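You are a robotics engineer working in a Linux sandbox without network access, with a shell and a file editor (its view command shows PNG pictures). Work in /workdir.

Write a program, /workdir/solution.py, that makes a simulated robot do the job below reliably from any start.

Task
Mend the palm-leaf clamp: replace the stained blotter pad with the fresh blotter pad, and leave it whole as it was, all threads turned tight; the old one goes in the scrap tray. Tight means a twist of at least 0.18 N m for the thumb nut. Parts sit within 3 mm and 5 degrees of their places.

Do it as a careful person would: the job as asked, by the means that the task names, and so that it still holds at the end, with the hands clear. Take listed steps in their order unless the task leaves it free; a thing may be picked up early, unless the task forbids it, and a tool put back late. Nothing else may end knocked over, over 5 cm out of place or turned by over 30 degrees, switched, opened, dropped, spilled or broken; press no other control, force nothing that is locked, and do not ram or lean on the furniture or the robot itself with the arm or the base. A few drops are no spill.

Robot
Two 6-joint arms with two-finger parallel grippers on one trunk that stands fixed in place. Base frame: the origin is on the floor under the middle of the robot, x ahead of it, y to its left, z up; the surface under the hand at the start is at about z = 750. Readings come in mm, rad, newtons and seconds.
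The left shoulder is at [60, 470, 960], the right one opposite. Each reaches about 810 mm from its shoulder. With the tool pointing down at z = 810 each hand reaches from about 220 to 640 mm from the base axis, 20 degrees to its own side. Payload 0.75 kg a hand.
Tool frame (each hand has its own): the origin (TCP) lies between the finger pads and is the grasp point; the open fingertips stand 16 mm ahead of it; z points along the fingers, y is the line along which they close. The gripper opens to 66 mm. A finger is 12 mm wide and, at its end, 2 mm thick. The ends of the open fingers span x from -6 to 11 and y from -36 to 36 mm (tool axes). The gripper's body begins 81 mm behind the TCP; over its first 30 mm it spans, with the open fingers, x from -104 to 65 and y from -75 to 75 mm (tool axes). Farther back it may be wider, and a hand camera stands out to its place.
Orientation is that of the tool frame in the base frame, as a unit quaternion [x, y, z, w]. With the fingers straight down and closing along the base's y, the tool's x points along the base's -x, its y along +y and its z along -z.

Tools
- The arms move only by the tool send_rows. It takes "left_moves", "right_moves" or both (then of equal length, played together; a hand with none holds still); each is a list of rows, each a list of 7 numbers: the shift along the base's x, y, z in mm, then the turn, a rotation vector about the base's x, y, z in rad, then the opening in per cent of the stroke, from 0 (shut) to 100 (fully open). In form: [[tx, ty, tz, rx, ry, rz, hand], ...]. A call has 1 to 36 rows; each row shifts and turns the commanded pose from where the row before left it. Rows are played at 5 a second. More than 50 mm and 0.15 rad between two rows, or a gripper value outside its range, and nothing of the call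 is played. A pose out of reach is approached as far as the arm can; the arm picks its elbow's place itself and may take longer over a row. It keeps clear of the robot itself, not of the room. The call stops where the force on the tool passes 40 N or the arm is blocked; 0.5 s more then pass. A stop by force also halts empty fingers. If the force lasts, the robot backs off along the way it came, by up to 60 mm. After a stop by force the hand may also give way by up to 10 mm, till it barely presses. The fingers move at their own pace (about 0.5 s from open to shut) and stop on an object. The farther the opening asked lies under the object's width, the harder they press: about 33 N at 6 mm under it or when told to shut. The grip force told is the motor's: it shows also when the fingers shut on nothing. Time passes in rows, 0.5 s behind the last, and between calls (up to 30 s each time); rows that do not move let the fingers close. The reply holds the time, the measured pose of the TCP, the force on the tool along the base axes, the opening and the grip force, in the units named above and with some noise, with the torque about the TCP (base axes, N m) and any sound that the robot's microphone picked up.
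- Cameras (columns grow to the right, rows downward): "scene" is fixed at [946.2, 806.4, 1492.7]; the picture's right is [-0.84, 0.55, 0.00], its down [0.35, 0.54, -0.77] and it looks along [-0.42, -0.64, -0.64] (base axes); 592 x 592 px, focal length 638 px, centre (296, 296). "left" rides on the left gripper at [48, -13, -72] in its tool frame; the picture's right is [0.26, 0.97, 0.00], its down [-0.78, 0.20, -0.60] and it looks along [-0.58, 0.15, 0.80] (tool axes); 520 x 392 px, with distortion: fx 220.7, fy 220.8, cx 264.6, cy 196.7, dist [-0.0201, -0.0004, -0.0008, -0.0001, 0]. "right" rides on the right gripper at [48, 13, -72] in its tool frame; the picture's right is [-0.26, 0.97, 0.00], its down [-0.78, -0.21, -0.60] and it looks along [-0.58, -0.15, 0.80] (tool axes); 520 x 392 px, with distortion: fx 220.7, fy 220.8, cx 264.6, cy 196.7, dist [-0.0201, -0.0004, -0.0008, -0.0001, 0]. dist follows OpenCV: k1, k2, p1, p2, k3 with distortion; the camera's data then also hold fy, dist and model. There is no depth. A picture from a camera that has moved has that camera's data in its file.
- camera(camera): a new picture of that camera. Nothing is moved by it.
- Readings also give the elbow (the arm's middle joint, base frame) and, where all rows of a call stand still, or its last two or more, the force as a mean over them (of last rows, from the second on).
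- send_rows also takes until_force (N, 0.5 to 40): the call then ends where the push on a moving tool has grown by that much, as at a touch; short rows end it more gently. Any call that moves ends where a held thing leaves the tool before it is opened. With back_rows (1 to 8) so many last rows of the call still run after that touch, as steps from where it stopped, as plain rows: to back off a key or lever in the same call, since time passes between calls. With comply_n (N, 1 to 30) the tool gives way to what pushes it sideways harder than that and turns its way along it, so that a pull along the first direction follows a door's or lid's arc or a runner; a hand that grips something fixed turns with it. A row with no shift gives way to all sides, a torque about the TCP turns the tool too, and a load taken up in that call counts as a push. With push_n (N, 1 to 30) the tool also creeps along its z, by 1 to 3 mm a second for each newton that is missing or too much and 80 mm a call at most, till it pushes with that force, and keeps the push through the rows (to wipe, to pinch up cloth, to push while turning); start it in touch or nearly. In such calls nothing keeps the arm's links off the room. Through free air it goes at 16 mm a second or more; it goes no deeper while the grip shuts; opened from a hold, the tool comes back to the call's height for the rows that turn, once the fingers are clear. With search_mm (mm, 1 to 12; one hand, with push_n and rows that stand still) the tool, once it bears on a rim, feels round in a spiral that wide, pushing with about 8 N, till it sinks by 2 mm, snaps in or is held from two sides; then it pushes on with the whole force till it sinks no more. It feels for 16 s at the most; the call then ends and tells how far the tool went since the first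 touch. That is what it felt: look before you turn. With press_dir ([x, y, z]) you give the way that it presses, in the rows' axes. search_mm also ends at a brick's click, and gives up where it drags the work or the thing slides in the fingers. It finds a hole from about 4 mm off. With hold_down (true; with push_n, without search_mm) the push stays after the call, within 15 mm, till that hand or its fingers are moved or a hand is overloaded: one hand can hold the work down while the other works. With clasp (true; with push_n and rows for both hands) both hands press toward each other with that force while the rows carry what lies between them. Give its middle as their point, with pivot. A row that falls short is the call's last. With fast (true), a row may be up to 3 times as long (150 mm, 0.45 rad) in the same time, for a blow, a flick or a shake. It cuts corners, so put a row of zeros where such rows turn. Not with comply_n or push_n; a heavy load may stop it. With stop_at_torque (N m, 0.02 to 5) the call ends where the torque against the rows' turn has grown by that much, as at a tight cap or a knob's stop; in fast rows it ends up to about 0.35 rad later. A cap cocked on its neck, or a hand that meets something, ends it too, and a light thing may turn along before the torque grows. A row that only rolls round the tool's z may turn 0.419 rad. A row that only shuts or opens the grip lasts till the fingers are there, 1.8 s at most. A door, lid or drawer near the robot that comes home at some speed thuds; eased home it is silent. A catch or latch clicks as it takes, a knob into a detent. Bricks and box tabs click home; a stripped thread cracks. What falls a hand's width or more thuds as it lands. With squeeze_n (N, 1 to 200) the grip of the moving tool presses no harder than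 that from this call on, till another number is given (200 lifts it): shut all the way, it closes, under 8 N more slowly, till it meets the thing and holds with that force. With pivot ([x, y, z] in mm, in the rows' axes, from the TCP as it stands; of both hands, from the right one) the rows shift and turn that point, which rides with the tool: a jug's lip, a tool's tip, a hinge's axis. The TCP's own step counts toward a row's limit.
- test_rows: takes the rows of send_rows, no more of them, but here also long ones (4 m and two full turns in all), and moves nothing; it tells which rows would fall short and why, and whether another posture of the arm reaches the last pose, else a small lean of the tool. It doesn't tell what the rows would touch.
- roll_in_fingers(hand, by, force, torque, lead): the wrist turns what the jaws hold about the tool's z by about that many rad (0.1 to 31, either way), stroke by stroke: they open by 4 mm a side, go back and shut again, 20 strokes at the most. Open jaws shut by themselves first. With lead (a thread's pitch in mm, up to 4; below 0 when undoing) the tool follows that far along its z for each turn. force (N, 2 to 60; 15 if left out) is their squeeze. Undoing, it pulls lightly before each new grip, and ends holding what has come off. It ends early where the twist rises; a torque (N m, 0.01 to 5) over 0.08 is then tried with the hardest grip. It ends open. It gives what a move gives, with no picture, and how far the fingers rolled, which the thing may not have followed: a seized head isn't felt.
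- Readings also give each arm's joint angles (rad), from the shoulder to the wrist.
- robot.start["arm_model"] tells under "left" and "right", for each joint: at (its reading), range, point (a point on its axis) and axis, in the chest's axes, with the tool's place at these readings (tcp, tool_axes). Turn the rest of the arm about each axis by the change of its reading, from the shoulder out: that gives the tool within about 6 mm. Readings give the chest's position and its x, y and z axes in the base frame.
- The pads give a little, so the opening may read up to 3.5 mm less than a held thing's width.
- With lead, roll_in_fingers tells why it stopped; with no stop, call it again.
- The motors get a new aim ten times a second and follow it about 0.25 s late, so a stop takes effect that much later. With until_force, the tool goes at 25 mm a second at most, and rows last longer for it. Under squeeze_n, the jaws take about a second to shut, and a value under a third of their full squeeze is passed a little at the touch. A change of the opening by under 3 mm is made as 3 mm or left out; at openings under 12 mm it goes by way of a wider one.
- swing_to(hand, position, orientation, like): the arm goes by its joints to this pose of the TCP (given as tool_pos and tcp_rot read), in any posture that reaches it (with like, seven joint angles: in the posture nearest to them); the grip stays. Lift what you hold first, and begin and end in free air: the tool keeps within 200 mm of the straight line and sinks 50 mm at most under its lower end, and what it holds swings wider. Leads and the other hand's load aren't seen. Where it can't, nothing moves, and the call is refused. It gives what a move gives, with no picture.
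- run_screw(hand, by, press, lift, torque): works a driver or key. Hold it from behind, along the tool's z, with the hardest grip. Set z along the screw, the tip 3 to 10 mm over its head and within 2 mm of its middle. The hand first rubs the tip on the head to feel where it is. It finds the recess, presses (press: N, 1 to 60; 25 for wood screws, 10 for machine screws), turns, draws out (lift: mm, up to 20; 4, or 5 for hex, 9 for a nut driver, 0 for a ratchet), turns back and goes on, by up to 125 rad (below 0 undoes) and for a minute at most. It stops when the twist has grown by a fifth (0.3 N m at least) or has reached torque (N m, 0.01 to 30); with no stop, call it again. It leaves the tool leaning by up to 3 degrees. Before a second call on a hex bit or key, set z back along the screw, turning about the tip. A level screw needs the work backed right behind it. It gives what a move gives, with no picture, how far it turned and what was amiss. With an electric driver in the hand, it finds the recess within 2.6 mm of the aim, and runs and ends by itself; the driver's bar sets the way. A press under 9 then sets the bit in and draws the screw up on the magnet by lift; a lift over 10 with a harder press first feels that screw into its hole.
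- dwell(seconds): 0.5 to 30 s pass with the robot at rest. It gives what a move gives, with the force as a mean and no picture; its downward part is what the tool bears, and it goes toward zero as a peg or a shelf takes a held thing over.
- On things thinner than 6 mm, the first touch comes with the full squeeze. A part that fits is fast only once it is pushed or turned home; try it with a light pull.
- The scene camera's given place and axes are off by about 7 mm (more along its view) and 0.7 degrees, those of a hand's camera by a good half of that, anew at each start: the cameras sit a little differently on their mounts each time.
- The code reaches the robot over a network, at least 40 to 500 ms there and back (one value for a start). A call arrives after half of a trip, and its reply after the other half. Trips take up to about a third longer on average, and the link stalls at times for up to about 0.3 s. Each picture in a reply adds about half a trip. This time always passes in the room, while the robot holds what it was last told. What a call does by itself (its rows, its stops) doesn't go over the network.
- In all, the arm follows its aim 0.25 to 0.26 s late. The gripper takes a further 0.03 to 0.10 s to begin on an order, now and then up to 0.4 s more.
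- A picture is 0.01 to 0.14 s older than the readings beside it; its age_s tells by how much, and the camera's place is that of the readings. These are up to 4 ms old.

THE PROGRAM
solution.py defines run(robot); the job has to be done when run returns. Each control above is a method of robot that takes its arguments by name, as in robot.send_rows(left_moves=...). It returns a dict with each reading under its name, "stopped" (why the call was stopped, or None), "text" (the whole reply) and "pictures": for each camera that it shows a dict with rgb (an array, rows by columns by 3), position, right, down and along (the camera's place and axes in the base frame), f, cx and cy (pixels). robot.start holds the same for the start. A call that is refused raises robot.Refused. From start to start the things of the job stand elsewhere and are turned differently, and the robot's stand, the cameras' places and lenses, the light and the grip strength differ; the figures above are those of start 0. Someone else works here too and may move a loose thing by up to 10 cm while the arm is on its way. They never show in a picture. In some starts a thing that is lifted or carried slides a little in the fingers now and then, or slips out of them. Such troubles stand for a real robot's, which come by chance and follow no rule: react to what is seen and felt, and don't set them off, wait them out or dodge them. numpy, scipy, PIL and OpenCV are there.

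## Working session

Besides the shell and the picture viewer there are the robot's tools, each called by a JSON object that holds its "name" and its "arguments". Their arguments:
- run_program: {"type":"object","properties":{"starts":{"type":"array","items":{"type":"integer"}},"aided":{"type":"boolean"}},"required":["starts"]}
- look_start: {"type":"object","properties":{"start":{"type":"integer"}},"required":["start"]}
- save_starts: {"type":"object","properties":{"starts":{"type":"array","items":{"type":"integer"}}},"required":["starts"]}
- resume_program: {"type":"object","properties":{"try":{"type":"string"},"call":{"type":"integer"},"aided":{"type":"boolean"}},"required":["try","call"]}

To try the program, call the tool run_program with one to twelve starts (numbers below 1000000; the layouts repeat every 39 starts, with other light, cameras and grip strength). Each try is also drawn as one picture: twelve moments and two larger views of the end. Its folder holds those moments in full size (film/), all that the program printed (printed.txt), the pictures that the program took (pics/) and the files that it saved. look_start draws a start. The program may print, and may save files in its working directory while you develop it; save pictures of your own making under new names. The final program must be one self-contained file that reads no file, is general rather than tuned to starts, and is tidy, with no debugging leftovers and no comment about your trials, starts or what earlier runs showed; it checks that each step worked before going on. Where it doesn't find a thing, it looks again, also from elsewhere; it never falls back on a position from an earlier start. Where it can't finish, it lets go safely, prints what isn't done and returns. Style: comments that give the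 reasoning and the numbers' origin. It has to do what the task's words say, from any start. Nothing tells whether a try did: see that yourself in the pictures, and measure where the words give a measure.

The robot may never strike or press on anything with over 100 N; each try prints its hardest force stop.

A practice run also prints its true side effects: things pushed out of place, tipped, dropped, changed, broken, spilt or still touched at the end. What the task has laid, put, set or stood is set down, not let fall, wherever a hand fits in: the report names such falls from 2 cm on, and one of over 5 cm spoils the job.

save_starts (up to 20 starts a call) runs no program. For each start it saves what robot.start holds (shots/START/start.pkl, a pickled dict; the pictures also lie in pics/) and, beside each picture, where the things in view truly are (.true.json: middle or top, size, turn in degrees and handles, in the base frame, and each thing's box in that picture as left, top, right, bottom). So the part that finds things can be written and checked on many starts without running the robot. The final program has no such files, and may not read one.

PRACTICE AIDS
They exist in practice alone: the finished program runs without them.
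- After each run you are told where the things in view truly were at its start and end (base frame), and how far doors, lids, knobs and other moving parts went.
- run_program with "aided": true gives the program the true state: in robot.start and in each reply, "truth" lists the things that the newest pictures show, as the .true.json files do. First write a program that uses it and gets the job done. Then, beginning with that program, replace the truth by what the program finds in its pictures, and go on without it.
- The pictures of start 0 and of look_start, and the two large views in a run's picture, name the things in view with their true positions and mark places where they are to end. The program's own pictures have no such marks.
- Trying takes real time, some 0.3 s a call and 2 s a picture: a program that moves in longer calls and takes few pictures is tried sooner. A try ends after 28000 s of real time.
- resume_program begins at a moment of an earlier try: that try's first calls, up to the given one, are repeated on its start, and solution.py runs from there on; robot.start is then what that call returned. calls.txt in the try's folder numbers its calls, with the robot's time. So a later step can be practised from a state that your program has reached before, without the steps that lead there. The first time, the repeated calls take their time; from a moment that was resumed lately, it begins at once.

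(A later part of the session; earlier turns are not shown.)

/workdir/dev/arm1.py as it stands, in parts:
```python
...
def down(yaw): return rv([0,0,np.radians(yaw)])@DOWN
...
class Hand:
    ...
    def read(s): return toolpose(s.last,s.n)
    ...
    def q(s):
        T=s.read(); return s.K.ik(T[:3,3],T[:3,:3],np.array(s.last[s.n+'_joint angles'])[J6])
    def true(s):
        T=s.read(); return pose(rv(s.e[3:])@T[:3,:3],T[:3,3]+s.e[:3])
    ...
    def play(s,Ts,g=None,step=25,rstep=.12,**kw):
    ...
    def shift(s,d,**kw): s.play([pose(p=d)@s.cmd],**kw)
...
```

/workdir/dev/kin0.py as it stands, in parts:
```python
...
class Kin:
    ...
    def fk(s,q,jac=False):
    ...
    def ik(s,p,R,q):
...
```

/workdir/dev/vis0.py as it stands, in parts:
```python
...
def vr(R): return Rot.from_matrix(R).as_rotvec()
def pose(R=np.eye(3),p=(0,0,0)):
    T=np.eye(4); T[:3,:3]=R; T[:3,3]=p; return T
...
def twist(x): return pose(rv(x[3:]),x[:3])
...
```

```bash
cd /workdir; ls; ls dev runs; cat dev/vis0.py dev/vis1.py
```

```text
dev
pics
runs
shots
solution.py
start0
v
dev:
an2.py
an3.pkl
an3.py
an4.py
arm1.py
base0.py
e1.py
e2.py
e3.py
e4.py
fing.py
kin0.py
mont.py
vis0.py
vis1.py

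runs:
003_start0
004_start0
004_start1
005_start0
006_start0
007_start0
008_start0
009_start0
010_start0
import numpy as np, cv2, pickle
from scipy.spatial.transform import Rotation as Rot
def rv(v): return Rot.from_rotvec(v).as_matrix()
def vr(R): return Rot.from_matrix(R).as_rotvec()
def pose(R=np.eye(3),p=(0,0,0)):
    T=np.eye(4); T[:3,:3]=R; T[:3,3]=p; return T
def inv(T): return pose(T[:3,:3].T,-T[:3,:3].T@T[:3,3])
def app(T,P): return np.asarray(P,float)@T[:3,:3].T+T[:3,3]
def twist(x): return pose(rv(x[3:]),x[:3])
def untwist(T): return np.r_[T[:3,3],vr(T[:3,:3])]
def campose(p):
    return pose(Rot.from_matrix(np.array([p['right'],p['down'],p['along']]).T).as_matrix(),p['position'])
def toolpose(d,h): return pose(Rot.from_quat(d[h+'_tcp_rot']).as_matrix(),d[h+'_tool_pos'])
def project(p,P):
    z=np.maximum(P[...,2],1e-3); x=P[...,0]/z; y=P[...,1]/z
    k1,k2,p1,p2,_=p.get('dist',np.zeros(5)); r2=np.minimum(x*x+y*y,4); g=1+k1*r2+k2*r2*r2
    return np.stack([p['f']*(x*g+2*p1*x*y+p2*(r2+2*x*x))+p['cx'],p.get('fy',p['f'])*(y*g+p1*(r2+2*y*y)+2*p2*x*y)+p['cy']],-1)
def rays(p,uv):
    K=np.array([[p['f'],0,p['cx']],[0,p.get('fy',p['f']),p['cy']],[0,0,1]])
    xy=cv2.undistortPoints(np.array(uv,float).reshape(-1,1,2),K,np.array(p.get('dist',np.zeros(5))))[:,0]
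    return np.c_[xy,np.ones(len(xy))]
def sample(img,uv):
    sh=uv.shape[:-1]; m=uv.reshape(sh[0],-1,2).astype('f4')
    o=cv2.remap(img,m[...,0],m[...,1],cv2.INTER_CUBIC,borderMode=cv2.BORDER_REPLICATE)
    return o.reshape(*sh,-1)
def edges(img,uv,n,reach,sign=None):
    s=np.arange(-reach-1.5,reach+1.51,0.5); t=np.stack([-n[:,1],n[:,0]],1)
    g=uv[:,None,None]+s[None,:,None,None]*n[:,None,None]+np.array([-1,0,1.])[None,None,:,None]*t[:,None,None]
    pr=sample(img,g).mean(2)
    d=(pr[:,4:]-pr[:,:-4])/2; s=s[2:-2]
    m=np.linalg.norm(d,axis=2) if sign is None else np.maximum(d.mean(2)*sign,0)
    pk=(m[:,1:-1]>=m[:,2:])&(m[:,1:-1]>=m[:,:-2])
    k=np.argmax(pk*m[:,1:-1]*(1-0.5*(s[1:-1]/reach)**2),1)+1; i=np.arange(len(k))
    a,b,c=m[i,k-1],m[i,k],m[i,k+1]
    return s[k]+0.25*np.clip((a-c)/np.minimum(a-2*b+c,-1e-6),-1,1),b*pk[i,k-1]
NOM={'left':pose(rv([-0.544,-0.418,1.264]),[48.27,-12.8,-71.64]),'right':pose(rv([-0.447,-0.582,1.76]),[48.44,12.75,-72.39])}
FL=[((8.4,0,16.6),(-1.6,0,16.6),.2,.8,8),((-.7,0,16.6),(-25,6.6,-50),.05,.9,20),((8.9,2.24,16.6),(18.3,22.14,-30),.06,.8,20)]
def finger_pts(gap):
    P=[];Dn=[];S=[]
    for sg in (-1,1):
        for a,b,t0,t1,n in FL:
            a=np.array(a,float);b=np.array(b,float)
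            for t in np.linspace(t0,t1,n):
                q=a+t*(b-a); P.append([q[0],sg*(q[1]+gap/2),q[2]]); Dn.append((b-a)/np.linalg.norm(b-a)*[1,sg,1]); S.append([2,sg*(gap/2+5),-10])
    return np.array(P),np.array(Dn),np.array(S)
def normals(p,T,P,D):
    uv=project(p,app(T,P)); t=project(p,app(T,P+D*.1))-uv; t/=np.linalg.norm(t,axis=1)[:,None]+1e-12
    return uv,np.stack([-t[:,1],t[:,0]],1)
def mount(h,pics):
    x=np.zeros(6); M=lambda x:pose(p=x[:3])@NOM[h]@pose(rv(x[3:]))
    for it,reach in enumerate([24,18,12,6,3,2.5]):
        obs=[]
        for p,gap in pics:
            P,D,S=finger_pts(gap); uv,n=normals(p,inv(M(x)),P,D); n*=np.sign(((uv-project(p,app(inv(M(x)),S)))*n).sum(1))[:,None]
            g=p['rgb'].astype('f4').mean(2); s,w=edges(np.log(g+40) if it<4 else g,uv,n,reach,1)
            obs.append((p,P,uv+s[:,None]*n,n,w>(.05 if it<4 else 5)))
        f=lambda x:np.concatenate([((project(p,app(inv(M(x)),P))-e)*n).sum(1)[ok] for p,P,e,n,ok in obs])
        for k in range(4):
            r=f(x); J=np.array([(f(x+1e-5*d)-r)/1e-5 for d in np.eye(6)]).T; w=1/(1+(r/(reach/6))**2)/.5**2
            pw=1/np.array([3.5]*3+[.004]*3)**2
            x-=np.linalg.solve(J.T@(J*w[:,None])+np.diag(pw),J.T@(w*r)+pw*x)
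    return M(x),x,np.median(np.abs(r))
def finger_mask(p,M,gap):
    m=np.zeros(p['rgb'].shape[:2],'u1')
    for sg in (-1,1):
        P=np.array([(8.9,0,16.6),(-.7,0,16.6),(-25,6.6,-50),(-40,10,-70),(-40,60,-70),(25,60,-40),(22,22,-22),(18.3,22.1,-25),(8.9,2.2,16.6)])
        P[:,1]=sg*(P[:,1]+gap/2)
        cv2.fillConvexPoly(m,cv2.convexHull(project(p,app(inv(M),P)).round().astype('i4')),1)
    return cv2.dilate(m,np.ones((7,7),'u1'))>0
def seg(a,b,step=4):
    a=np.array(a,float);b=np.array(b,float);L=np.linalg.norm(b-a);n=max(2,int(L/step))
    t=np.linspace(3/L,1-3/L,n)[:,None]; return a+t*(b-a),np.tile((b-a)/L,(n,1))
def rect(L,W,z):
    c=[(-L/2,-W/2,z),(L/2,-W/2,z),(L/2,W/2,z),(-L/2,W/2,z)]
    return [seg(c[i],c[(i+1)%4],4 if i%2==0 else 2.5) for i in range(4)]
def circle(c,r,n=24):
    a=np.arange(n)*2*np.pi/n; return np.array(c)+r*np.c_[np.cos(a),np.sin(a),0*a],np.c_[-np.sin(a),np.cos(a),0*a]
def hidden(P,eye,boxes):
    out=np.zeros(len(P),bool); d=eye-P; d=np.where(np.abs(d)<1e-9,1e-9,d)
    for lo,hi in boxes:
        a=(np.array(lo)+.05-P)/d; b=(np.array(hi)-.05-P)/d
        t0=np.minimum(a,b).max(1); t1=np.maximum(a,b).min(1); out|=(t1>np.maximum(t0,0))&(t0<1)
    return out
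LAY=[(290,70,0,15),(250,50,15,25),(250,50,25,38),(250,50,38,48),(250,50,48,61),(250,50,61,71),(250,54,71,87)]
def clamp_model(n=7,nuts=True):
    E=[];B=[]
    for L,W,z0,z1 in LAY[:n]:
        E+=rect(L,W,z1); 
        if W!=50 or z0==15: E+=rect(L,W,z0)
        B.append(((-L/2,-W/2,z0),(L/2,W/2,z1)))
    if nuts:
        for x in (-65,65): E+=[circle((x,0,103),13.6,32),circle((x,0,103),3,12)]; B.append(((x-14,-14,87),(x+14,14,103)))
    return np.vstack([e[0] for e in E]),np.vstack([e[1] for e in E]),B,np.concatenate([[i]*len(e[0]) for i,e in enumerate(E)])
def fit(p,T,model,mask,reaches,sig=(20,.1),img=None):
    P0,D0,B,ID=model; T0=T
    img=p['rgb'].astype('f4') if img is None else img
    for reach in reaches:
        uv,n=normals(p,T,P0,D0); H,W=mask.shape
        ok=~hidden(P0,inv(T)[:3,3],B)&(uv[:,0]>3)&(uv[:,0]<W-4)&(uv[:,1]>3)&(uv[:,1]<H-4)&(app(T,P0)[:,2]>20)
        ok[ok]=~mask[uv[ok,1].round().astype(int),uv[ok,0].round().astype(int)]
        P,uv,n,I=P0[ok],uv[ok],n[ok],ID[ok]
        dd=np.linalg.norm(uv[:,None]-uv[None],axis=2)+1e3*(I[:,None]==I[None])
        s,w=edges(img,uv,n,reach); e=uv+s[:,None]*n; w0=np.clip(w/12,0,1)**2*np.where(dd.min(1)<3,.1,1)
        for k in range(4):
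            f=lambda x:((project(p,app(T@twist(x),P))-e)*n).sum(1)
            r=f(np.zeros(6)); J=np.array([(f(1e-5*d)-r)/1e-5 for d in np.eye(6)]).T
            w=w0/(1+(r/(reach/5))**2)**2/.5**2; pw=1/np.repeat(sig,3)**2
            A=J.T@(J*w[:,None])+np.diag(pw)
            T=T@twist(-np.linalg.solve(A,J.T@(w*r)+pw*untwist(inv(T0)@T)))
    return T,dict(uv=uv,r=r,w=w0,id=I,n=n,cov=np.linalg.inv(A),good=np.mean(np.abs(r)<.7))
def draw(p,info,sc=2):
    im=cv2.resize(p['rgb'][...,::-1],None,fx=sc,fy=sc,interpolation=cv2.INTER_CUBIC)
    for u,r in zip(info['uv'],info['r']): cv2.circle(im,tuple(np.round((u+.5)*sc-.5).astype(int)),1,(0,255,0) if abs(r)<.7 else (255,0,255),-1)
    return im
```

```bash
cd /workdir; cat dev/kin0.py dev/arm1.py dev/e4.py dev/mont.py
```

```text
J6=[0,1,3,4,5,6]
class Kin:
    def __init__(s,start,h):
        m=start['arm_model'][h]
        s.a=np.array(m['axis'])[J6]; s.a/=np.linalg.norm(s.a,axis=1)[:,None]
        s.pt=np.array(m['point'])[J6]+[0,0,960]; s.at=np.array(m['at'])[J6]
        s.p0=np.array(m['tcp'])+[0,0,960]; s.R0=Rot.from_matrix(np.array(m['tool_axes']).T).as_matrix()
    def fk(s,q,jac=False):
        R=np.eye(3); t=np.zeros(3); A=[];P=[]
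        for i in range(6):
            A.append(R@s.a[i]); P.append(R@s.pt[i]+t)
            Ri=rv(s.a[i]*(q[i]-s.at[i])); t=t+R@(s.pt[i]-Ri@s.pt[i]); R=R@Ri
        p=R@s.p0+t
        if jac:
            A=np.array(A);P=np.array(P)
            return p,R@s.R0,np.vstack([np.cross(A,p-P).T,A.T])
        return p,R@s.R0
    def ik(s,p,R,q):
        q=np.array(q,float)
        for _ in range(30):
            p1,R1,J=s.fk(q,True)
            e=np.r_[p-p1,vr(R@R1.T)]
            d=np.linalg.solve(J,e); q+=d*min(1,0.3/max(1e-9,np.abs(d).max()))
            if np.abs(d).max()<1e-7: break
        return q
J6=[0,1,3,4,5,6]
DOWN=np.diag([-1.,1,-1])
def down(yaw): return rv([0,0,np.radians(yaw)])@DOWN
LOG=[]
def save(): pickle.dump(LOG,open('log.pkl','wb'))
def thing(d,name): return [t for t in d['truth'] if t['name']==name]
np.set_printoptions(precision=2,suppress=True,linewidth=200)
class Hand:
    def __init__(s,robot,n):
        s.r=robot; s.n=n; s.last=robot.start; s.K=Kin(robot.start,n); s.g=100
        s.cmd=pose(DOWN,s.read()[:3,3]); s.e=np.zeros(6); s.bias=np.array([-.001,.012,-.011,.002,.02,-.005]); s.M=NOM[n]
        s.delta=np.array([.0015,.016,.008,.0035,.005,.003])
    def read(s): return toolpose(s.last,s.n)
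    def gap(s): return s.last[s.n+'_finger_gap']
    def q(s):
        T=s.read(); return s.K.ik(T[:3,3],T[:3,:3],np.array(s.last[s.n+'_joint angles'])[J6])
    def true(s):
        T=s.read(); return pose(rv(s.e[3:])@T[:3,:3],T[:3,3]+s.e[:3])
    def unt(s,T): return pose(rv(-s.e[3:])@T[:3,:3],T[:3,3]-s.e[:3])
    def play(s,Ts,g=None,step=25,rstep=.12,**kw):
        rows=[]
        if g is not None: s.g=g
        for T in Ts:
            d=T[:3,3]-s.cmd[:3,3]; w=vr(T[:3,:3]@s.cmd[:3,:3].T)
            n=int(max(1,np.ceil(np.linalg.norm(d)/step),np.ceil(np.linalg.norm(w)/rstep)))
            rows+=[[float(x) for x in [*(d/n),*(w/n),s.g]]]*n; s.cmd=T
        for i in range(0,len(rows),36): s.last=s.r.send_rows(**{s.n+'_moves':rows[i:i+36]},**kw)
        if s.last['stopped']: s.show('STOP'); s.pic('stop'); raise RuntimeError(s.last['stopped'])
    def roll(s,a,**kw): s.play([s.cmd@pose(rv([0,0,-a]))],rstep=.4,**kw)
    def grip(s,g,**kw): s.play([s.cmd],g,**kw)
    def go(s,p,R): s.play([s.unt(pose(R,p))])
    def shift(s,d,**kw): s.play([pose(p=d)@s.cmd],**kw)
    def settle(s,T,tol=.7,tries=5,back=1.):
        Tr=s.unt(T); q=s.K.ik(Tr[:3,3],Tr[:3,:3],s.q())
        dq=np.linalg.solve(s.K.fk(q,True)[2],[0,0,-1,0,0,0]); dr=np.where(np.abs(dq)>1e-4,np.sign(dq),1)
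        b=np.array([.008,.045,.025,.014,.02,.014])*dr*back
        for k in range(tries):
            qc=q-s.bias+s.delta*dr
            s.play([pose(*s.K.fk(qc-b*f)[::-1]) for f in (1,1,.7,.4,.2,0)])
            e=s.q()-q; s.bias+=e*(1 if k==0 else .6)
            err=s.read()[:3,3]-Tr[:3,3]; er=np.degrees(vr(s.read()[:3,:3]@Tr[:3,:3].T))
            print('  settle',err,er)
            if np.linalg.norm(err[:2])<tol and abs(err[2])<1.5 and np.abs(er).max()<.6: break
    def neutral(s):
        s.play([pose(*s.K.fk(s.q()-s.bias)[::-1])])
    def pic(s,tag,cam=None):
        d=s.r.camera(camera=cam or s.n); p=d['pictures'][cam or s.n]
        LOG.append((tag,dict(pictures=d['pictures'],truth=d.get('truth'),last={k:v for k,v in s.last.items() if k not in('truth','text')},M=s.M,true=s.true(),hand=s.n)))
        s.truth=d.get('truth'); return p
    def calib(s,p): s.M,x,r=mount(s.n,[(p,s.gap())]); print('mount',x,r)
    def anchor(s,W,model,tag='anchor'):
        p=s.pic(tag); mask=finger_mask(p,s.M,s.gap()); rng=np.random.default_rng(0); best=None
        for k in range(8):
            T,info=fit(p,inv(s.true()@twist(rng.normal(size=6)*[2,2,2,.015,.015,.015]*(k>0))@s.M)@W,model,mask,[7,4,2.5,2],sig=(5,.03))
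            if best is None or info['good']>best[1]['good']: best=T,info
            if info['good']>.8: break
        t=W@inv(best[0])@inv(s.M); Tt=s.read()
        s.e=np.r_[t[:3,3]-Tt[:3,3],vr(t[:3,:3]@Tt[:3,:3].T)]; print('anchor',s.e[:3],np.degrees(s.e[3:]),best[1]['good'])
    def show(s,tag=''):
        L=s.last; T=s.true()
        print(tag,int(L['t']),T[:3,3].round(1),'tilt',np.degrees(T[:2,2]).round(1),'qerr',((s.q()-s.K.ik(s.cmd[:3,3],s.cmd[:3,:3],s.q()))*1e3).round().astype(int),'F',L[s.n+'_ft_force'],'Mz',L[s.n+'_moment'][2],'gap',s.gap(),L[s.n+'_grip_force'])
    def tell(s,*names):
        for t in s.truth:
            if t['name'] in names: print('   ',t['name'],t['centre'],t['yaw'],t['tilt'])
def run(robot):
    try: main(robot)
    finally: save()
def tell(L,*n): print('    ',[(t['name'][:6],t['centre'],t['yaw'],t['tilt']) for t in L.truth if t['name'] in n])
def main(robot):
    L=Hand(robot,'left')
    bed=np.array(thing(robot.start,'clamp bed')[0]['centre']); bed[2]=750
    W=pose(rv([0,0,np.pi/2]),bed); full=clamp_model(); bare=clamp_model(nuts=False)
    L.go(bed+[-30,20,260],down(0)); L.go(bed+[0,30,180],down(-90)); L.calib(L.pic('cal')); L.anchor(W,full)
    for d in (40,-40):
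        L.shift([0,0,d]); L.show('moved')
        for t in (2,4,8,16): L.last=robot.dwell(seconds=t); L.show('  dwell')
    for k,y in enumerate([-65,65]):
        L.go(bed+[0,y,150],down(-90))
        L.settle(pose(down(-90),bed+[0,y,135]),tries=2); L.anchor(W,full if k==0 else bare)
        L.settle(pose(down(-90),bed+[0,y,105.5]),back=.7,tries=3); L.show('at nut')
        L.grip(58); L.roll(-np.pi/2)
        for i in range(11):
            L.grip(25); L.roll(np.pi); L.show('turned')
            if i==10: break
            L.grip(58)
            if i%3==0: L.pic(f'roll{i}'); tell(L,'thumb nut')
            L.roll(-np.pi)
        L.roll(-np.pi/2); L.shift([0,0,50]); L.show('up'); L.pic(f'up{k}'); tell(L,'thumb nut','clamp bed')
        L.go(bed+[-100,y*.4+200,150],down(-90)); L.pic(f'over{k}')
        L.go(bed+[-100,y*.4+200,40],down(-90)); L.show('low')
        for j in range(4): L.shift([0,0,-7]); L.show('lower')
        L.pic(f'set{k}'); tell(L,'thumb nut'); L.grip(70); L.shift([0,0,60]); L.pic(f'left{k}'); tell(L,'thumb nut'); L.g=100
        L.go(bed+[-100,y*.4+200,170],down(-90))
    L.go(bed+[0,0,160],down(-90)); L.settle(pose(down(-90),bed+[0,0,125]),tries=2); L.anchor(W,bare,'board')
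    L.settle(pose(down(-90),bed+[0,-4,74+16.5]),back=.6,tries=3); L.pic('atboard'); L.grip(70); L.show('board gripped')
    for j in range(5): L.shift([0,0,8]); L.show('lift')
    L.shift([0,0,15]); L.pic('held'); tell(L,'clamp board','clamp bed','blotter pad')
    L.shift([-45,0,0]); L.pic('held2'); L.shift([-25,0,0]); L.pic('held3');  L.pic('scene','scene')
import pickle,cv2,numpy as np,sys
def mont(ims,cols,out,sc=1.0):
    ims=[cv2.resize(i,None,fx=sc,fy=sc,interpolation=cv2.INTER_CUBIC if sc>1 else cv2.INTER_AREA) for i in ims]
    h=max(i.shape[0] for i in ims); w=max(i.shape[1] for i in ims)
    rows=(len(ims)+cols-1)//cols
    o=np.zeros((rows*h,cols*w,3),np.uint8)
    for k,i in enumerate(ims): o[k//cols*h:k//cols*h+i.shape[0],k%cols*w:k%cols*w+i.shape[1]]=i
    cv2.imwrite(out,o)
if __name__=='__main__':
    log=pickle.load(open(sys.argv[1]+'/log.pkl','rb')); cols=int(sys.argv[2]); sc=float(sys.argv[3]); tags=sys.argv[4:]
    ims=[]
    for t,d in log:
        if tags and t not in tags: continue
        for c,p in d['pictures'].items():
            im=p['rgb'][...,::-1].copy(); cv2.putText(im,t,(3,15),0,.5,(0,255,255),1); ims.append(im)
    mont(ims,cols,'/workdir/v/a.png',sc)
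```

View /workdir/start0/pics/000_scene.png

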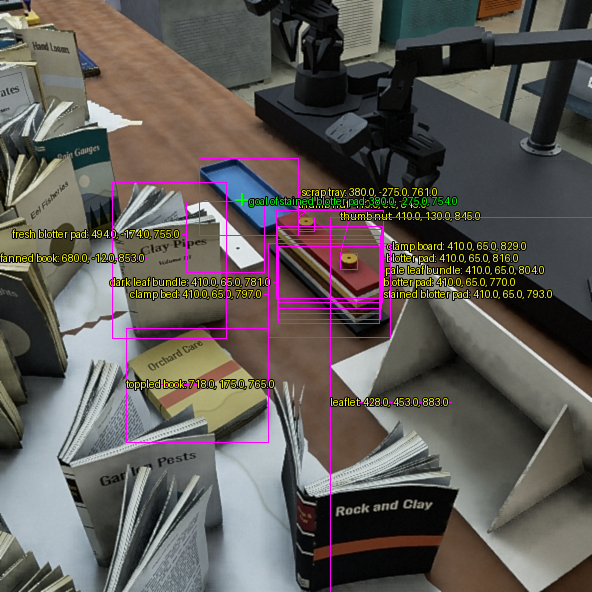

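View /workdir/start0/pics/000_left.png

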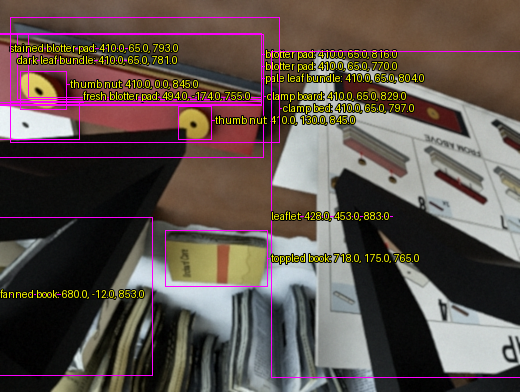

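```bash
cd /workdir; cat dev/an3.py; echo ------; cat dev/an4.py; echo; python - <<'E'
import pickle,collections,numpy as np,json,glob
c=collections.Counter()
for s in range(39):
    for f in glob.glob(f'shots/{s}/pics/*.true.json'):
        d=json.load(open(f)); d=d if isinstance(d,list) else d.get('things',d)
        b=[t for t in d if t['name']=='clamp bed']
        if b: c[tuple(b[0]['centre'][:2])]+=1; break
print(c)
for r in ('004_start0','004_start1'):
    log=pickle.load(open(f'runs/{r}/log.pkl','rb')); print(len(log),[t for t,_ in log]); print(log[0][1].keys())
d=pickle.load(open('shots/0/start.pkl','rb')); print(d.keys()); print(d['arm_model'])
E
```

```text
exec(open('dev/vis0.py').read()); exec(open('dev/vis1.py').read()); J6=[0,1,3,4,5,6]
from mont import mont
np.set_printoptions(linewidth=200,suppress=True,precision=2)
OUT={}
for run in ['004_start0','004_start1']:
    log=dict(pickle.load(open(f'runs/{run}/log.pkl','rb')))
    bed=[t for t in log['start']['truth'] if t['name']=='clamp bed'][0]['centre']
    W=pose(rv([0,0,np.pi/2]),[bed[0],bed[1],750]); h='left'
    M,x,res=mount(h,[(r['pic'],r['last'][h+'_finger_gap']) for r in log['rec'] if r['hand']==h and r['tag']=='gap' and r['last'][h+'_finger_gap']>30]); print(x,res)
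    model=clamp_model(); ims=[]; out=[]; rng=np.random.default_rng(0)
    E=np.eye(4)
    for r in log['rec']:
        if r['hand']!=h or r['pic'] is None or r['tag']=='gap': continue
        p=r['pic']; Tr=campose(p); mask=finger_mask(p,M,66)
        given=inv(toolpose(log['start'],h))@campose(log['start']['pictures'][h]); Tt=Tr@inv(given)
        best=None
        for k in range(12):
            g=pose(p=Tt[:3,3])@E@twist(rng.normal(size=6)*[3,3,3,.03,.03,.03]*(k>0))@pose(Tt[:3,:3])
            T,info=fit(p,inv(g@M)@W,model,mask,[16,10,6,3,2])
            if best is None or info['good']>best[1]['good']: best=T,info
            if info['good']>.8: break
        T,info=best; true=W@inv(T)@inv(M)
        e=np.r_[true[:3,3]-Tt[:3,3],vr(true[:3,:3]@Tt[:3,:3].T)]
        if info['good']>.6: E=twist(e)
        out.append(dict(tag=r['tag'],q=np.array(r['last'][h+'_joint angles'])[J6],read=Tt,true=true,good=info['good'],cov=info['cov']))
        if run[-1]=='0' and r['tag']!='rand' or r['tag']=='rand' and len(out)%3==0: print(r['tag'],Tt[:3,3],e[:3],np.degrees(e[3:]),round(info['good'],2),np.degrees(np.sqrt(np.diag(info['cov']))[3:]))
        ims.append(draw(p,info))
    OUT[run]=out
    if run[-1]=='0': mont([ims[i] for i in (0,2,66,73,76,83)],3,'v/a.png',.6)
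pickle.dump(OUT,open('dev/an3.pkl','wb'))
------
exec(open('dev/base0.py').read()); exec(open('dev/kin0.py').read())
np.set_printoptions(linewidth=200,suppress=True,precision=3)
for run in ['004_start0','004_start1']:
  log=dict(pickle.load(open(f'runs/{run}/log.pkl','rb')))
  for h in ['left','right']:
    K=Kin(log['start'],h); R0=Rot.from_quat(log['start'][h+'_tcp_rot']).as_matrix()
    E=[];TA=[];Q=[]
    for r in log['rec']:
        if r['hand']!=h: continue
        l=r['last']; qm=np.array(l[h+'_joint angles'])[J6]
        qc=K.ik(r['cmd'][0],r['cmd'][1]@R0.T@DOWN,qm)
        J=K.fk(qm,True)[2]; J[:3]/=1000
        E.append(qm-qc); TA.append(J.T@np.r_[l[h+'_ft_force'],l[h+'_moment']]); Q.append(qm)
    E=np.array(E);TA=np.array(TA)
    print(run,h)
    for j in range(6):
        k,c=np.polyfit(TA[:,j],E[:,j],1); print('  j',j,'K',round(1/k,1),'zero at',round(c*1e3,1),'res mrad',round(np.std(E[:,j]-k*TA[:,j]-c)*1e3,1),'tau range',np.percentile(TA[:,j],[2,50,98]),'err',np.percentile(E[:,j],[2,50,98])*1e3)

Counter({(410.0, 65.0): 10, (460.0, 115.0): 8, (410.0, 115.0): 5, (410.0, 15.0): 5, (510.0, 115.0): 4, (460.0, 65.0): 2, (410.0, 165.0): 2, (510.0, 165.0): 1, (410.0, -35.0): 1, (460.0, 165.0): 1})
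2 ['start', 'rec']
dict_keys(['stopped', 'text', 't', 'left_tool_pos', 'left_tcp_rot', 'left_ft_force', 'left_moment', 'left_finger_gap', 'left_grip_force', 'left_joint angles', 'left_elbow', 'right_tool_pos', 'right_tcp_rot', 'right_ft_force', 'right_moment', 'right_finger_gap', 'right_grip_force', 'right_joint angles', 'right_elbow', 'chest position', 'chest axes', 'truth', 'pictures', 'arm_model'])
2 ['start', 'rec']
dict_keys(['stopped', 'text', 't', 'left_tool_pos', 'left_tcp_rot', 'left_ft_force', 'left_moment', 'left_finger_gap', 'left_grip_force', 'left_joint angles', 'left_elbow', 'right_tool_pos', 'right_tcp_rot', 'right_ft_force', 'right_moment', 'right_finger_gap', 'right_grip_force', 'right_joint angles', 'right_elbow', 'chest position', 'chest axes', 'truth', 'pictures', 'arm_model'])
dict_keys(['stopped', 'text', 't', 'left_tool_pos', 'left_tcp_rot', 'left_ft_force', 'left_moment', 'left_finger_gap', 'left_grip_force', 'left_joint angles', 'left_elbow', 'right_tool_pos', 'right_tcp_rot', 'right_ft_force', 'right_moment', 'right_finger_gap', 'right_grip_force', 'right_joint angles', 'right_elbow', 'chest position', 'chest axes', 'pictures', 'arm_model'])
{'left': {'at': [0.73897, 0.24941, 0.00017, 1.46904, 0.00157, 1.43885, 0.73374], 'range': [[-3.05433, 3.05433], [-1.81514, 1.22173], [0.0, 0.0], [0.03491, 3.10669], [-3.05433, 3.05433], [-1.8326, 2.19911], [-3.05433, 3.05433]], 'point': [[60.0, 470.0, -48.0], [60.0, 470.0, 0.0], [60.0, 470.0, 0.0], [157.4, 381.3, 276.0], [303.6, 248.0, 246.6], [376.7, 181.4, 231.9], [375.4, 182.4, 127.2]], 'axis': [[0.0, 0.0, -1.0], [0.6735, 0.7392, 0.0], [0.0, 0.0, 0.0], [0.6735, 0.7392, 0.0], [-0.7312, 0.6662, 0.1471], [0.6733, 0.7393, -0.0015], [0.0126, -0.0094, 0.9999]], 'slides': [False, False, False, False, False, False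, False], 'tcp': [374.3, 183.3, 32.2], 'tool_axes': [[-0.9999, 0.0041, 0.0118], [0.0042, 0.9999, 0.0094], [-0.0118, 0.0094, -0.9999]]}, 'right': {'at': [0.87773, 0.1213, 0.0, 1.38056, -0.00017, 1.65457, 0.87301], 'range': [[-3.05433, 3.05433], [-1.81514, 1.22173], [0.0, 0.0], [0.03491, 3.10669], [-3.05433, 3.05433], [-1.8326, 2.19911], [-3.05433, 3.05433]], 'point': [[60.0, -470.0, -48.1], [60.0, -470.0, 0.0], [60.0, -470.0, 0.0], [121.0, -396.6, 290.6], [248.4, -243.1, 304.3], [312.2, -166.3, 311.2], [311.2, -167.6, 206.5]], 'axis': [[0.0, 0.0, 1.0], [-0.7693, 0.6388, 0.0], [0.0, 0.0, 0.0], [-0.7693, 0.6388, 0.0], [0.6373, 0.7675, 0.0688], [-0.7693, 0.6389, -0.0002], [-0.0094, -0.0117, -0.9999]], 'slides': [False, False, False, False, False, False, False], 'tcp': [310.4, -168.7, 111.5], 'tool_axes': [[-1.0, -0.0038, 0.0087], [-0.0039, 0.9999, -0.0117], [-0.0086, -0.0117, -0.9999]]}}
```

```bash
cd /workdir; cat > dev/an5.py <<'E'
exec(open('dev/vis0.py').read()); exec(open('dev/kin0.py').read())
from scipy.optimize import least_squares
np.set_printoptions(linewidth=200,suppress=True,precision=2)
OUT=pickle.load(open('dev/an3.pkl','rb'))
for run,out in OUT.items():
    log=dict(pickle.load(open(f'runs/{run}/log.pkl','rb'))); K=Kin(log['start'],'left')
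    out=[o for o in out if o['good']>.7]
    for o in out: o['q']=K.ik(o['read'][:3,3],o['read'][:3,:3],o['q'])
    print(run,len(out),np.ptp([o['read'][:3,3] for o in out],axis=0),np.ptp([o['q'] for o in out],axis=0))
    def res(x,mode):
        r=[]
        for o in out:
            p,R=K.fk(o['q']+x[:6]); T=pose(R,p)
            if mode>0: T=T@twist(x[6:12])
            if mode>1: T=twist(x[12:18])@T
            r.append(np.r_[T[:3,3]-o['true'][:3,3],np.degrees(vr(T[:3,:3]@o['true'][:3,:3].T))*2])
        return np.array(r)
    print('raw std',res(np.zeros(18),0).std(0),res(np.zeros(18),0).mean(0))
    for mode in (0,1,2):
        s=least_squares(lambda x:np.r_[res(x,mode).ravel()/.3,x/np.array([.05]*6+[2]*3+[.01]*3+[3]*3+[.005]*3)],np.zeros(18),loss='soft_l1',x_scale=[.01]*6+[1]*3+[.01]*3+[1]*3+[.01]*3)
        r=res(s.x,mode); print(mode,np.degrees(s.x[:6]),s.x[6:9],np.degrees(s.x[9:12]),s.x[12:15],np.degrees(s.x[15:]),'\n   res',1.48*np.median(np.abs(r),0),np.abs(r).max(0))
E
python dev/an5.py
```

```text
004_start0 70 [81.19 36.49 84.84] [0.22 0.23 0.35 0.18 0.27 1.92]
raw std [0.35 0.27 0.24 0.15 0.35 0.07] [-1.92 -0.99 -0.68 -1.55 -1.36  1.74]
0 [-0.19  0.9  -1.69 -0.09  1.82 -1.02] [0. 0. 0.] [0. 0. 0.] [0. 0. 0.] [0. 0. 0.] 
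   res [0.2  0.14 0.18 0.09 0.2  0.04] [2.01 2.   0.7  0.45 1.36 0.49]
1 [-0.13  0.73 -0.56 -0.34  0.98 -0.89] [-1.59  1.13 -4.31] [ 0.1  -0.26  0.03] [0. 0. 0.] [0. 0. 0.] 
   res [0.17 0.14 0.18 0.09 0.19 0.03] [1.57 0.65 0.85 0.45 1.42 0.29]
2 [ 0.04  0.41  0.03 -0.29  0.66 -0.64] [-1.01  0.87 -0.85] [ 0.07 -0.28  0.03] [1.79 1.42 3.74] [ 0.08  0.03 -0.11] 
   res [0.14 0.13 0.18 0.09 0.2  0.04] [1.38 0.48 0.73 0.46 1.43 0.21]
004_start1 76 [ 95.02  55.55 114.97] [0.22 0.29 0.45 0.31 0.52 3.32]
raw std [5.94 1.57 1.17 0.61 3.51 0.14] [-1.09  0.83 -1.08 -0.34  0.57  1.92]
0 [ 0.3  -0.2   0.17 -0.58 -0.34 -0.54] [0. 0. 0.] [0. 0. 0.] [0. 0. 0.] [0. 0. 0.] 
   res [0.19 0.14 0.22 0.09 0.19 0.05] [44.93 11.01  7.96  4.47 24.07  1.16]
1 [ 0.09 -0.2   0.36 -0.36 -0.39 -0.77] [-1.38 -0.19 -0.99] [-0.27  0.08  0.03] [0. 0. 0.] [0. 0. 0.] 
   res [0.19 0.15 0.23 0.08 0.15 0.05] [43.11  9.98  7.99  4.86 23.39  1.02]
2 [ 0.43  0.08 -0.27 -0.54 -0.09 -0.52] [-1.36 -0.25 -2.9 ] [-0.27  0.15  0.02] [-1.99 -1.04 -0.9 ] [-0.19  0.16  0.12] 
   res [0.2  0.15 0.22 0.07 0.14 0.06] [43.12  9.59  7.8   4.7  23.23  1.06]
```

```bash
cd /workdir; cat > dev/e5.py <<'E'
def run(robot):
    for h,sg in (('left',1),('right',-1)):
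        L=Hand(robot,h)
        def err(): return ((L.q()-L.K.ik(L.cmd[:3,3],L.cmd[:3,:3],L.q()))*1e3)
        def updown(tag):
            for (x,y) in ((250,150),(350,100),(400,40),(400,-5)):
                L.play([pose(down(-90*sg),[x,y*sg,900])]); L.shift([0,0,30]); u=err(); L.shift([0,0,-30]); d=err()
                print(tag,x,y,'bias',((u+d)/2).round(1),'half',((u-d)/2).round(1))
        updown('assumed')
        T=pose(down(-90*sg),[330,120*sg,950])
        L.last=robot.swing_to(hand=h,position=list(T[:3,3]),orientation=list(Rot.from_matrix(T[:3,:3]).as_quat())); print(L.last['text'][:400]); L.cmd=T; print(err())
        L.shift([0,0,0]); print(err())
        updown('swung')
        L.last=robot.send_rows(**{h+'_moves':[[-5,0,0,0,0,0,100]]*10},until_force=.5); print(L.last['text'][:500]); L.cmd=L.read(); print(err())
        L.shift([0,0,0]); print(err())
        updown('stopped')
        L.play([pose(down(-90*sg),[250,300*sg,1050])])
E
cat dev/vis0.py dev/vis1.py dev/kin0.py dev/arm1.py dev/e5.py > solution.py
```

```text
(no output)
```

{"name": "run_program", "arguments": {"starts": [0]}}

```text
start 0: the program ran to its end; ended at 130 s after 82 calls; force stops 0; side effects: none; picture: runs/011_start0/film.png
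truly, at the start (base frame, mm): blotter pad middle [410.0, 65.0, 770.0], turned -90.0 degrees; dark leaf bundle middle [410.0, 65.0, 781.0], turned -90.0 degrees; fresh blotter pad middle [494.0, -174.0, 755.0], turned -91.0 degrees; pale leaf bundle middle [410.0, 65.0, 804.0], turned -90.0 degrees; blotter pad middle [410.0, 65.0, 816.0], turned -90.0 degrees; clamp board middle [410.0, 65.0, 829.0], turned -90.0 degrees; thumb nut middle [410.0, 130.0, 845.0], turned -90.0 degrees; thumb nut middle [410.0, 0.0, 845.0], turned -90.0 degrees; stained blotter pad middle [410.0, 65.0, 793.0], turned -90.0 degrees; scrap top [380.0, -275.0, 754.0], turned -90.0 degrees; clamp bed middle [410.0, 65.0, 797.0], turned -90.0 degrees; leaflet middle [428.0, 453.0, 883.0], turned -91.0 degrees; scrap tray middle [380.0, -275.0, 761.0], turned -90.0 degrees; fanned book middle [680.0, -12.0, 853.0], turned -71.0 degrees; toppled book middle [718.0, 175.0, 765.0], turned -174.0 degrees
truly, at the end (base frame, mm): blotter pad middle [410.0, 65.0, 770.0], turned -90.0 degrees; dark leaf bundle middle [410.0, 65.0, 781.0], turned -90.0 degrees; fresh blotter pad middle [494.0, -174.0, 755.0], turned -91.0 degrees; pale leaf bundle middle [410.0, 65.0, 804.0], turned -90.0 degrees; blotter pad middle [410.0, 65.0, 816.0], turned -90.0 degrees; clamp board middle [410.0, 65.0, 829.0], turned -90.0 degrees; thumb nut middle [410.0, 130.0, 845.0], turned -90.0 degrees; thumb nut middle [410.0, 0.0, 845.0], turned -90.0 degrees; stained blotter pad middle [410.0, 65.0, 793.0], turned -90.0 degrees; scrap top [380.0, -275.0, 754.0], turned -90.0 degrees; leaflet middle [428.0, 453.0, 883.0], turned -91.0 degrees; scrap tray middle [380.0, -275.0, 761.0], turned -90.0 degrees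; clamp bed middle [410.0, 65.0, 797.0], turned -90.0 degrees
0 bias [-3.8 -3.1 -5.9  2.4 13.6 -7.7] half [-0.3 11.5  8.8  0.2 -6.9 -0.3]
stopped 350 100 bias [-2.2  2.1 -7.9  1.9 12.7 -4.2] half [-0.8 14.6  2.7  0.8 -2.3 -2.4]
stopped 400 40 bias [ 1.4  0.7 -9.8  0.9  8.   1.3] half [ 0.3  5.5 -2.9 -0.6  0.5  0.3]
stopped 400 -5 bias [  2.5  44.5 -31.2   0.8  -2.3  -3. ] half [  0.2  26.1 -82.2   0.2  38.9   0.3]
assumed 250 150 bias [-4.3  1.7 -5.2  1.3 24.9 -7.8] half [ 0.1 11.6  8.7 -0.8 -6.8  0.6]
assumed 350 100 bias [-2.1 10.6 -5.9  2.4 23.2 -5.7] half [ 0.3 11.2 10.7 -1.2 -5.7  0.7]
assumed 400 40 bias [ 0.1  4.6 -3.5  1.3 18.9 -5.6] half [-0.1  5.   6.2 -0.1 -3.1 -0. ]
assumed 400 -5 bias [  1.4  48.3 -40.7   1.2  24.6  -9.1] half [  0.3  27.8 -84.8  -0.3  42.8  -0.4]
t: 86.0
left_tool_pos: [249.5, 297.8, 1043.5]
left_tcp_rot: [0.707, 0.707, -0.001, 0.001]
left_ft_force: [3.3, -2.4, 0.3]
left_moment: [0.01, -0.07, 0.01]
left_finger_gap: 66.0
left_grip_force: 0.1
left_joint angles: [0.737, -0.339, 0.0, 1.976, 0.002, 1.504, -0.836]
left_elbow: [28.0, 499.1, 1263.0]
right_tool_pos: [328.8, -120.3, 936.0]
right_tcp_rot: [0.709, -0.705, 0.002, 0.018]
right_ft_force:
[ 1.47 33.26 -2.33  0.61  5.29 -4.35]
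[ 1.46 31.73  0.4   0.61  4.09 -4.37]
swung 250 150 bias [-0.7 13.3  7.3  0.3  0.9 -6.5] half [-0.4 11.6  6.3  0.3 -4.6 -0.5]
swung 350 100 bias [ 1.6 21.5  3.1  0.4  3.6 -4.1] half [-0.3 13.6  5.2  0.9 -2.8 -0.5]
swung 400 40 bias [ 2.2 18.1 13.1  0.3 -3.1 -3.5] half [ 0.   6.5  4.8 -0.1 -3.3  0.1]
swung 400 -5 bias [ -1.9  11.7  35.5   1.  -16.   -3.9] half [  0.1 -31.5  37.5  -0.4 -21.   -0.6]
t: 106.8
left_tool_pos: [249.1, 298.2, 1043.8]
left_tcp_rot: [0.707, 0.707, -0.001, 0.001]
left_ft_force: [1.2, -1.0, 1.0]
left_moment: [0.05, 0.03, -0.02]
left_finger_gap: 66.0
left_grip_force: 0.1
left_joint angles: [0.737, -0.342, 0.0, 1.976, 0.002, 1.504, -0.836]
left_elbow: [27.1, 500.1, 1263.1]
right_tool_pos: [372.2, 0.5, 879.0]
right_tcp_rot: [-0.706, 0.708, -0.004, -0.02]
right_ft_force: [-8.7, -12.6, -1.7]
right_moment: [0.21, -0.1, -0.03]
right_finger_gap: 66.0
right_grip_force: 0.1
r
[ 0.  0. -0. -0.  0. -0.]
[ 0.08 -1.77  0.94 -0.8  -3.09  0.12]
stopped 250 150 bias [-2.3 -1.  -7.4 -0.  12.5 -7.9] half [-0.5 12.2  7.2  0.5 -5.1 -0.7]
stopped 350 100 bias [-0.3  5.6 -2.3  0.5  0.6  2.3] half [ 0.  14.   7.5 -0.  -5.3  0. ]
stopped 400 40 bias [-0.5  0.9 -8.   0.4  2.   1.6] half [ 0.2  4.9  4.  -0.2 -1.8 -0.5]
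stopped 400 -5 bias [  0.5   7.3  56.4  -1.5 -54.4  -1.7] half [ -0.   -0.4 -28.3   0.5  13.4  -0.8]
```

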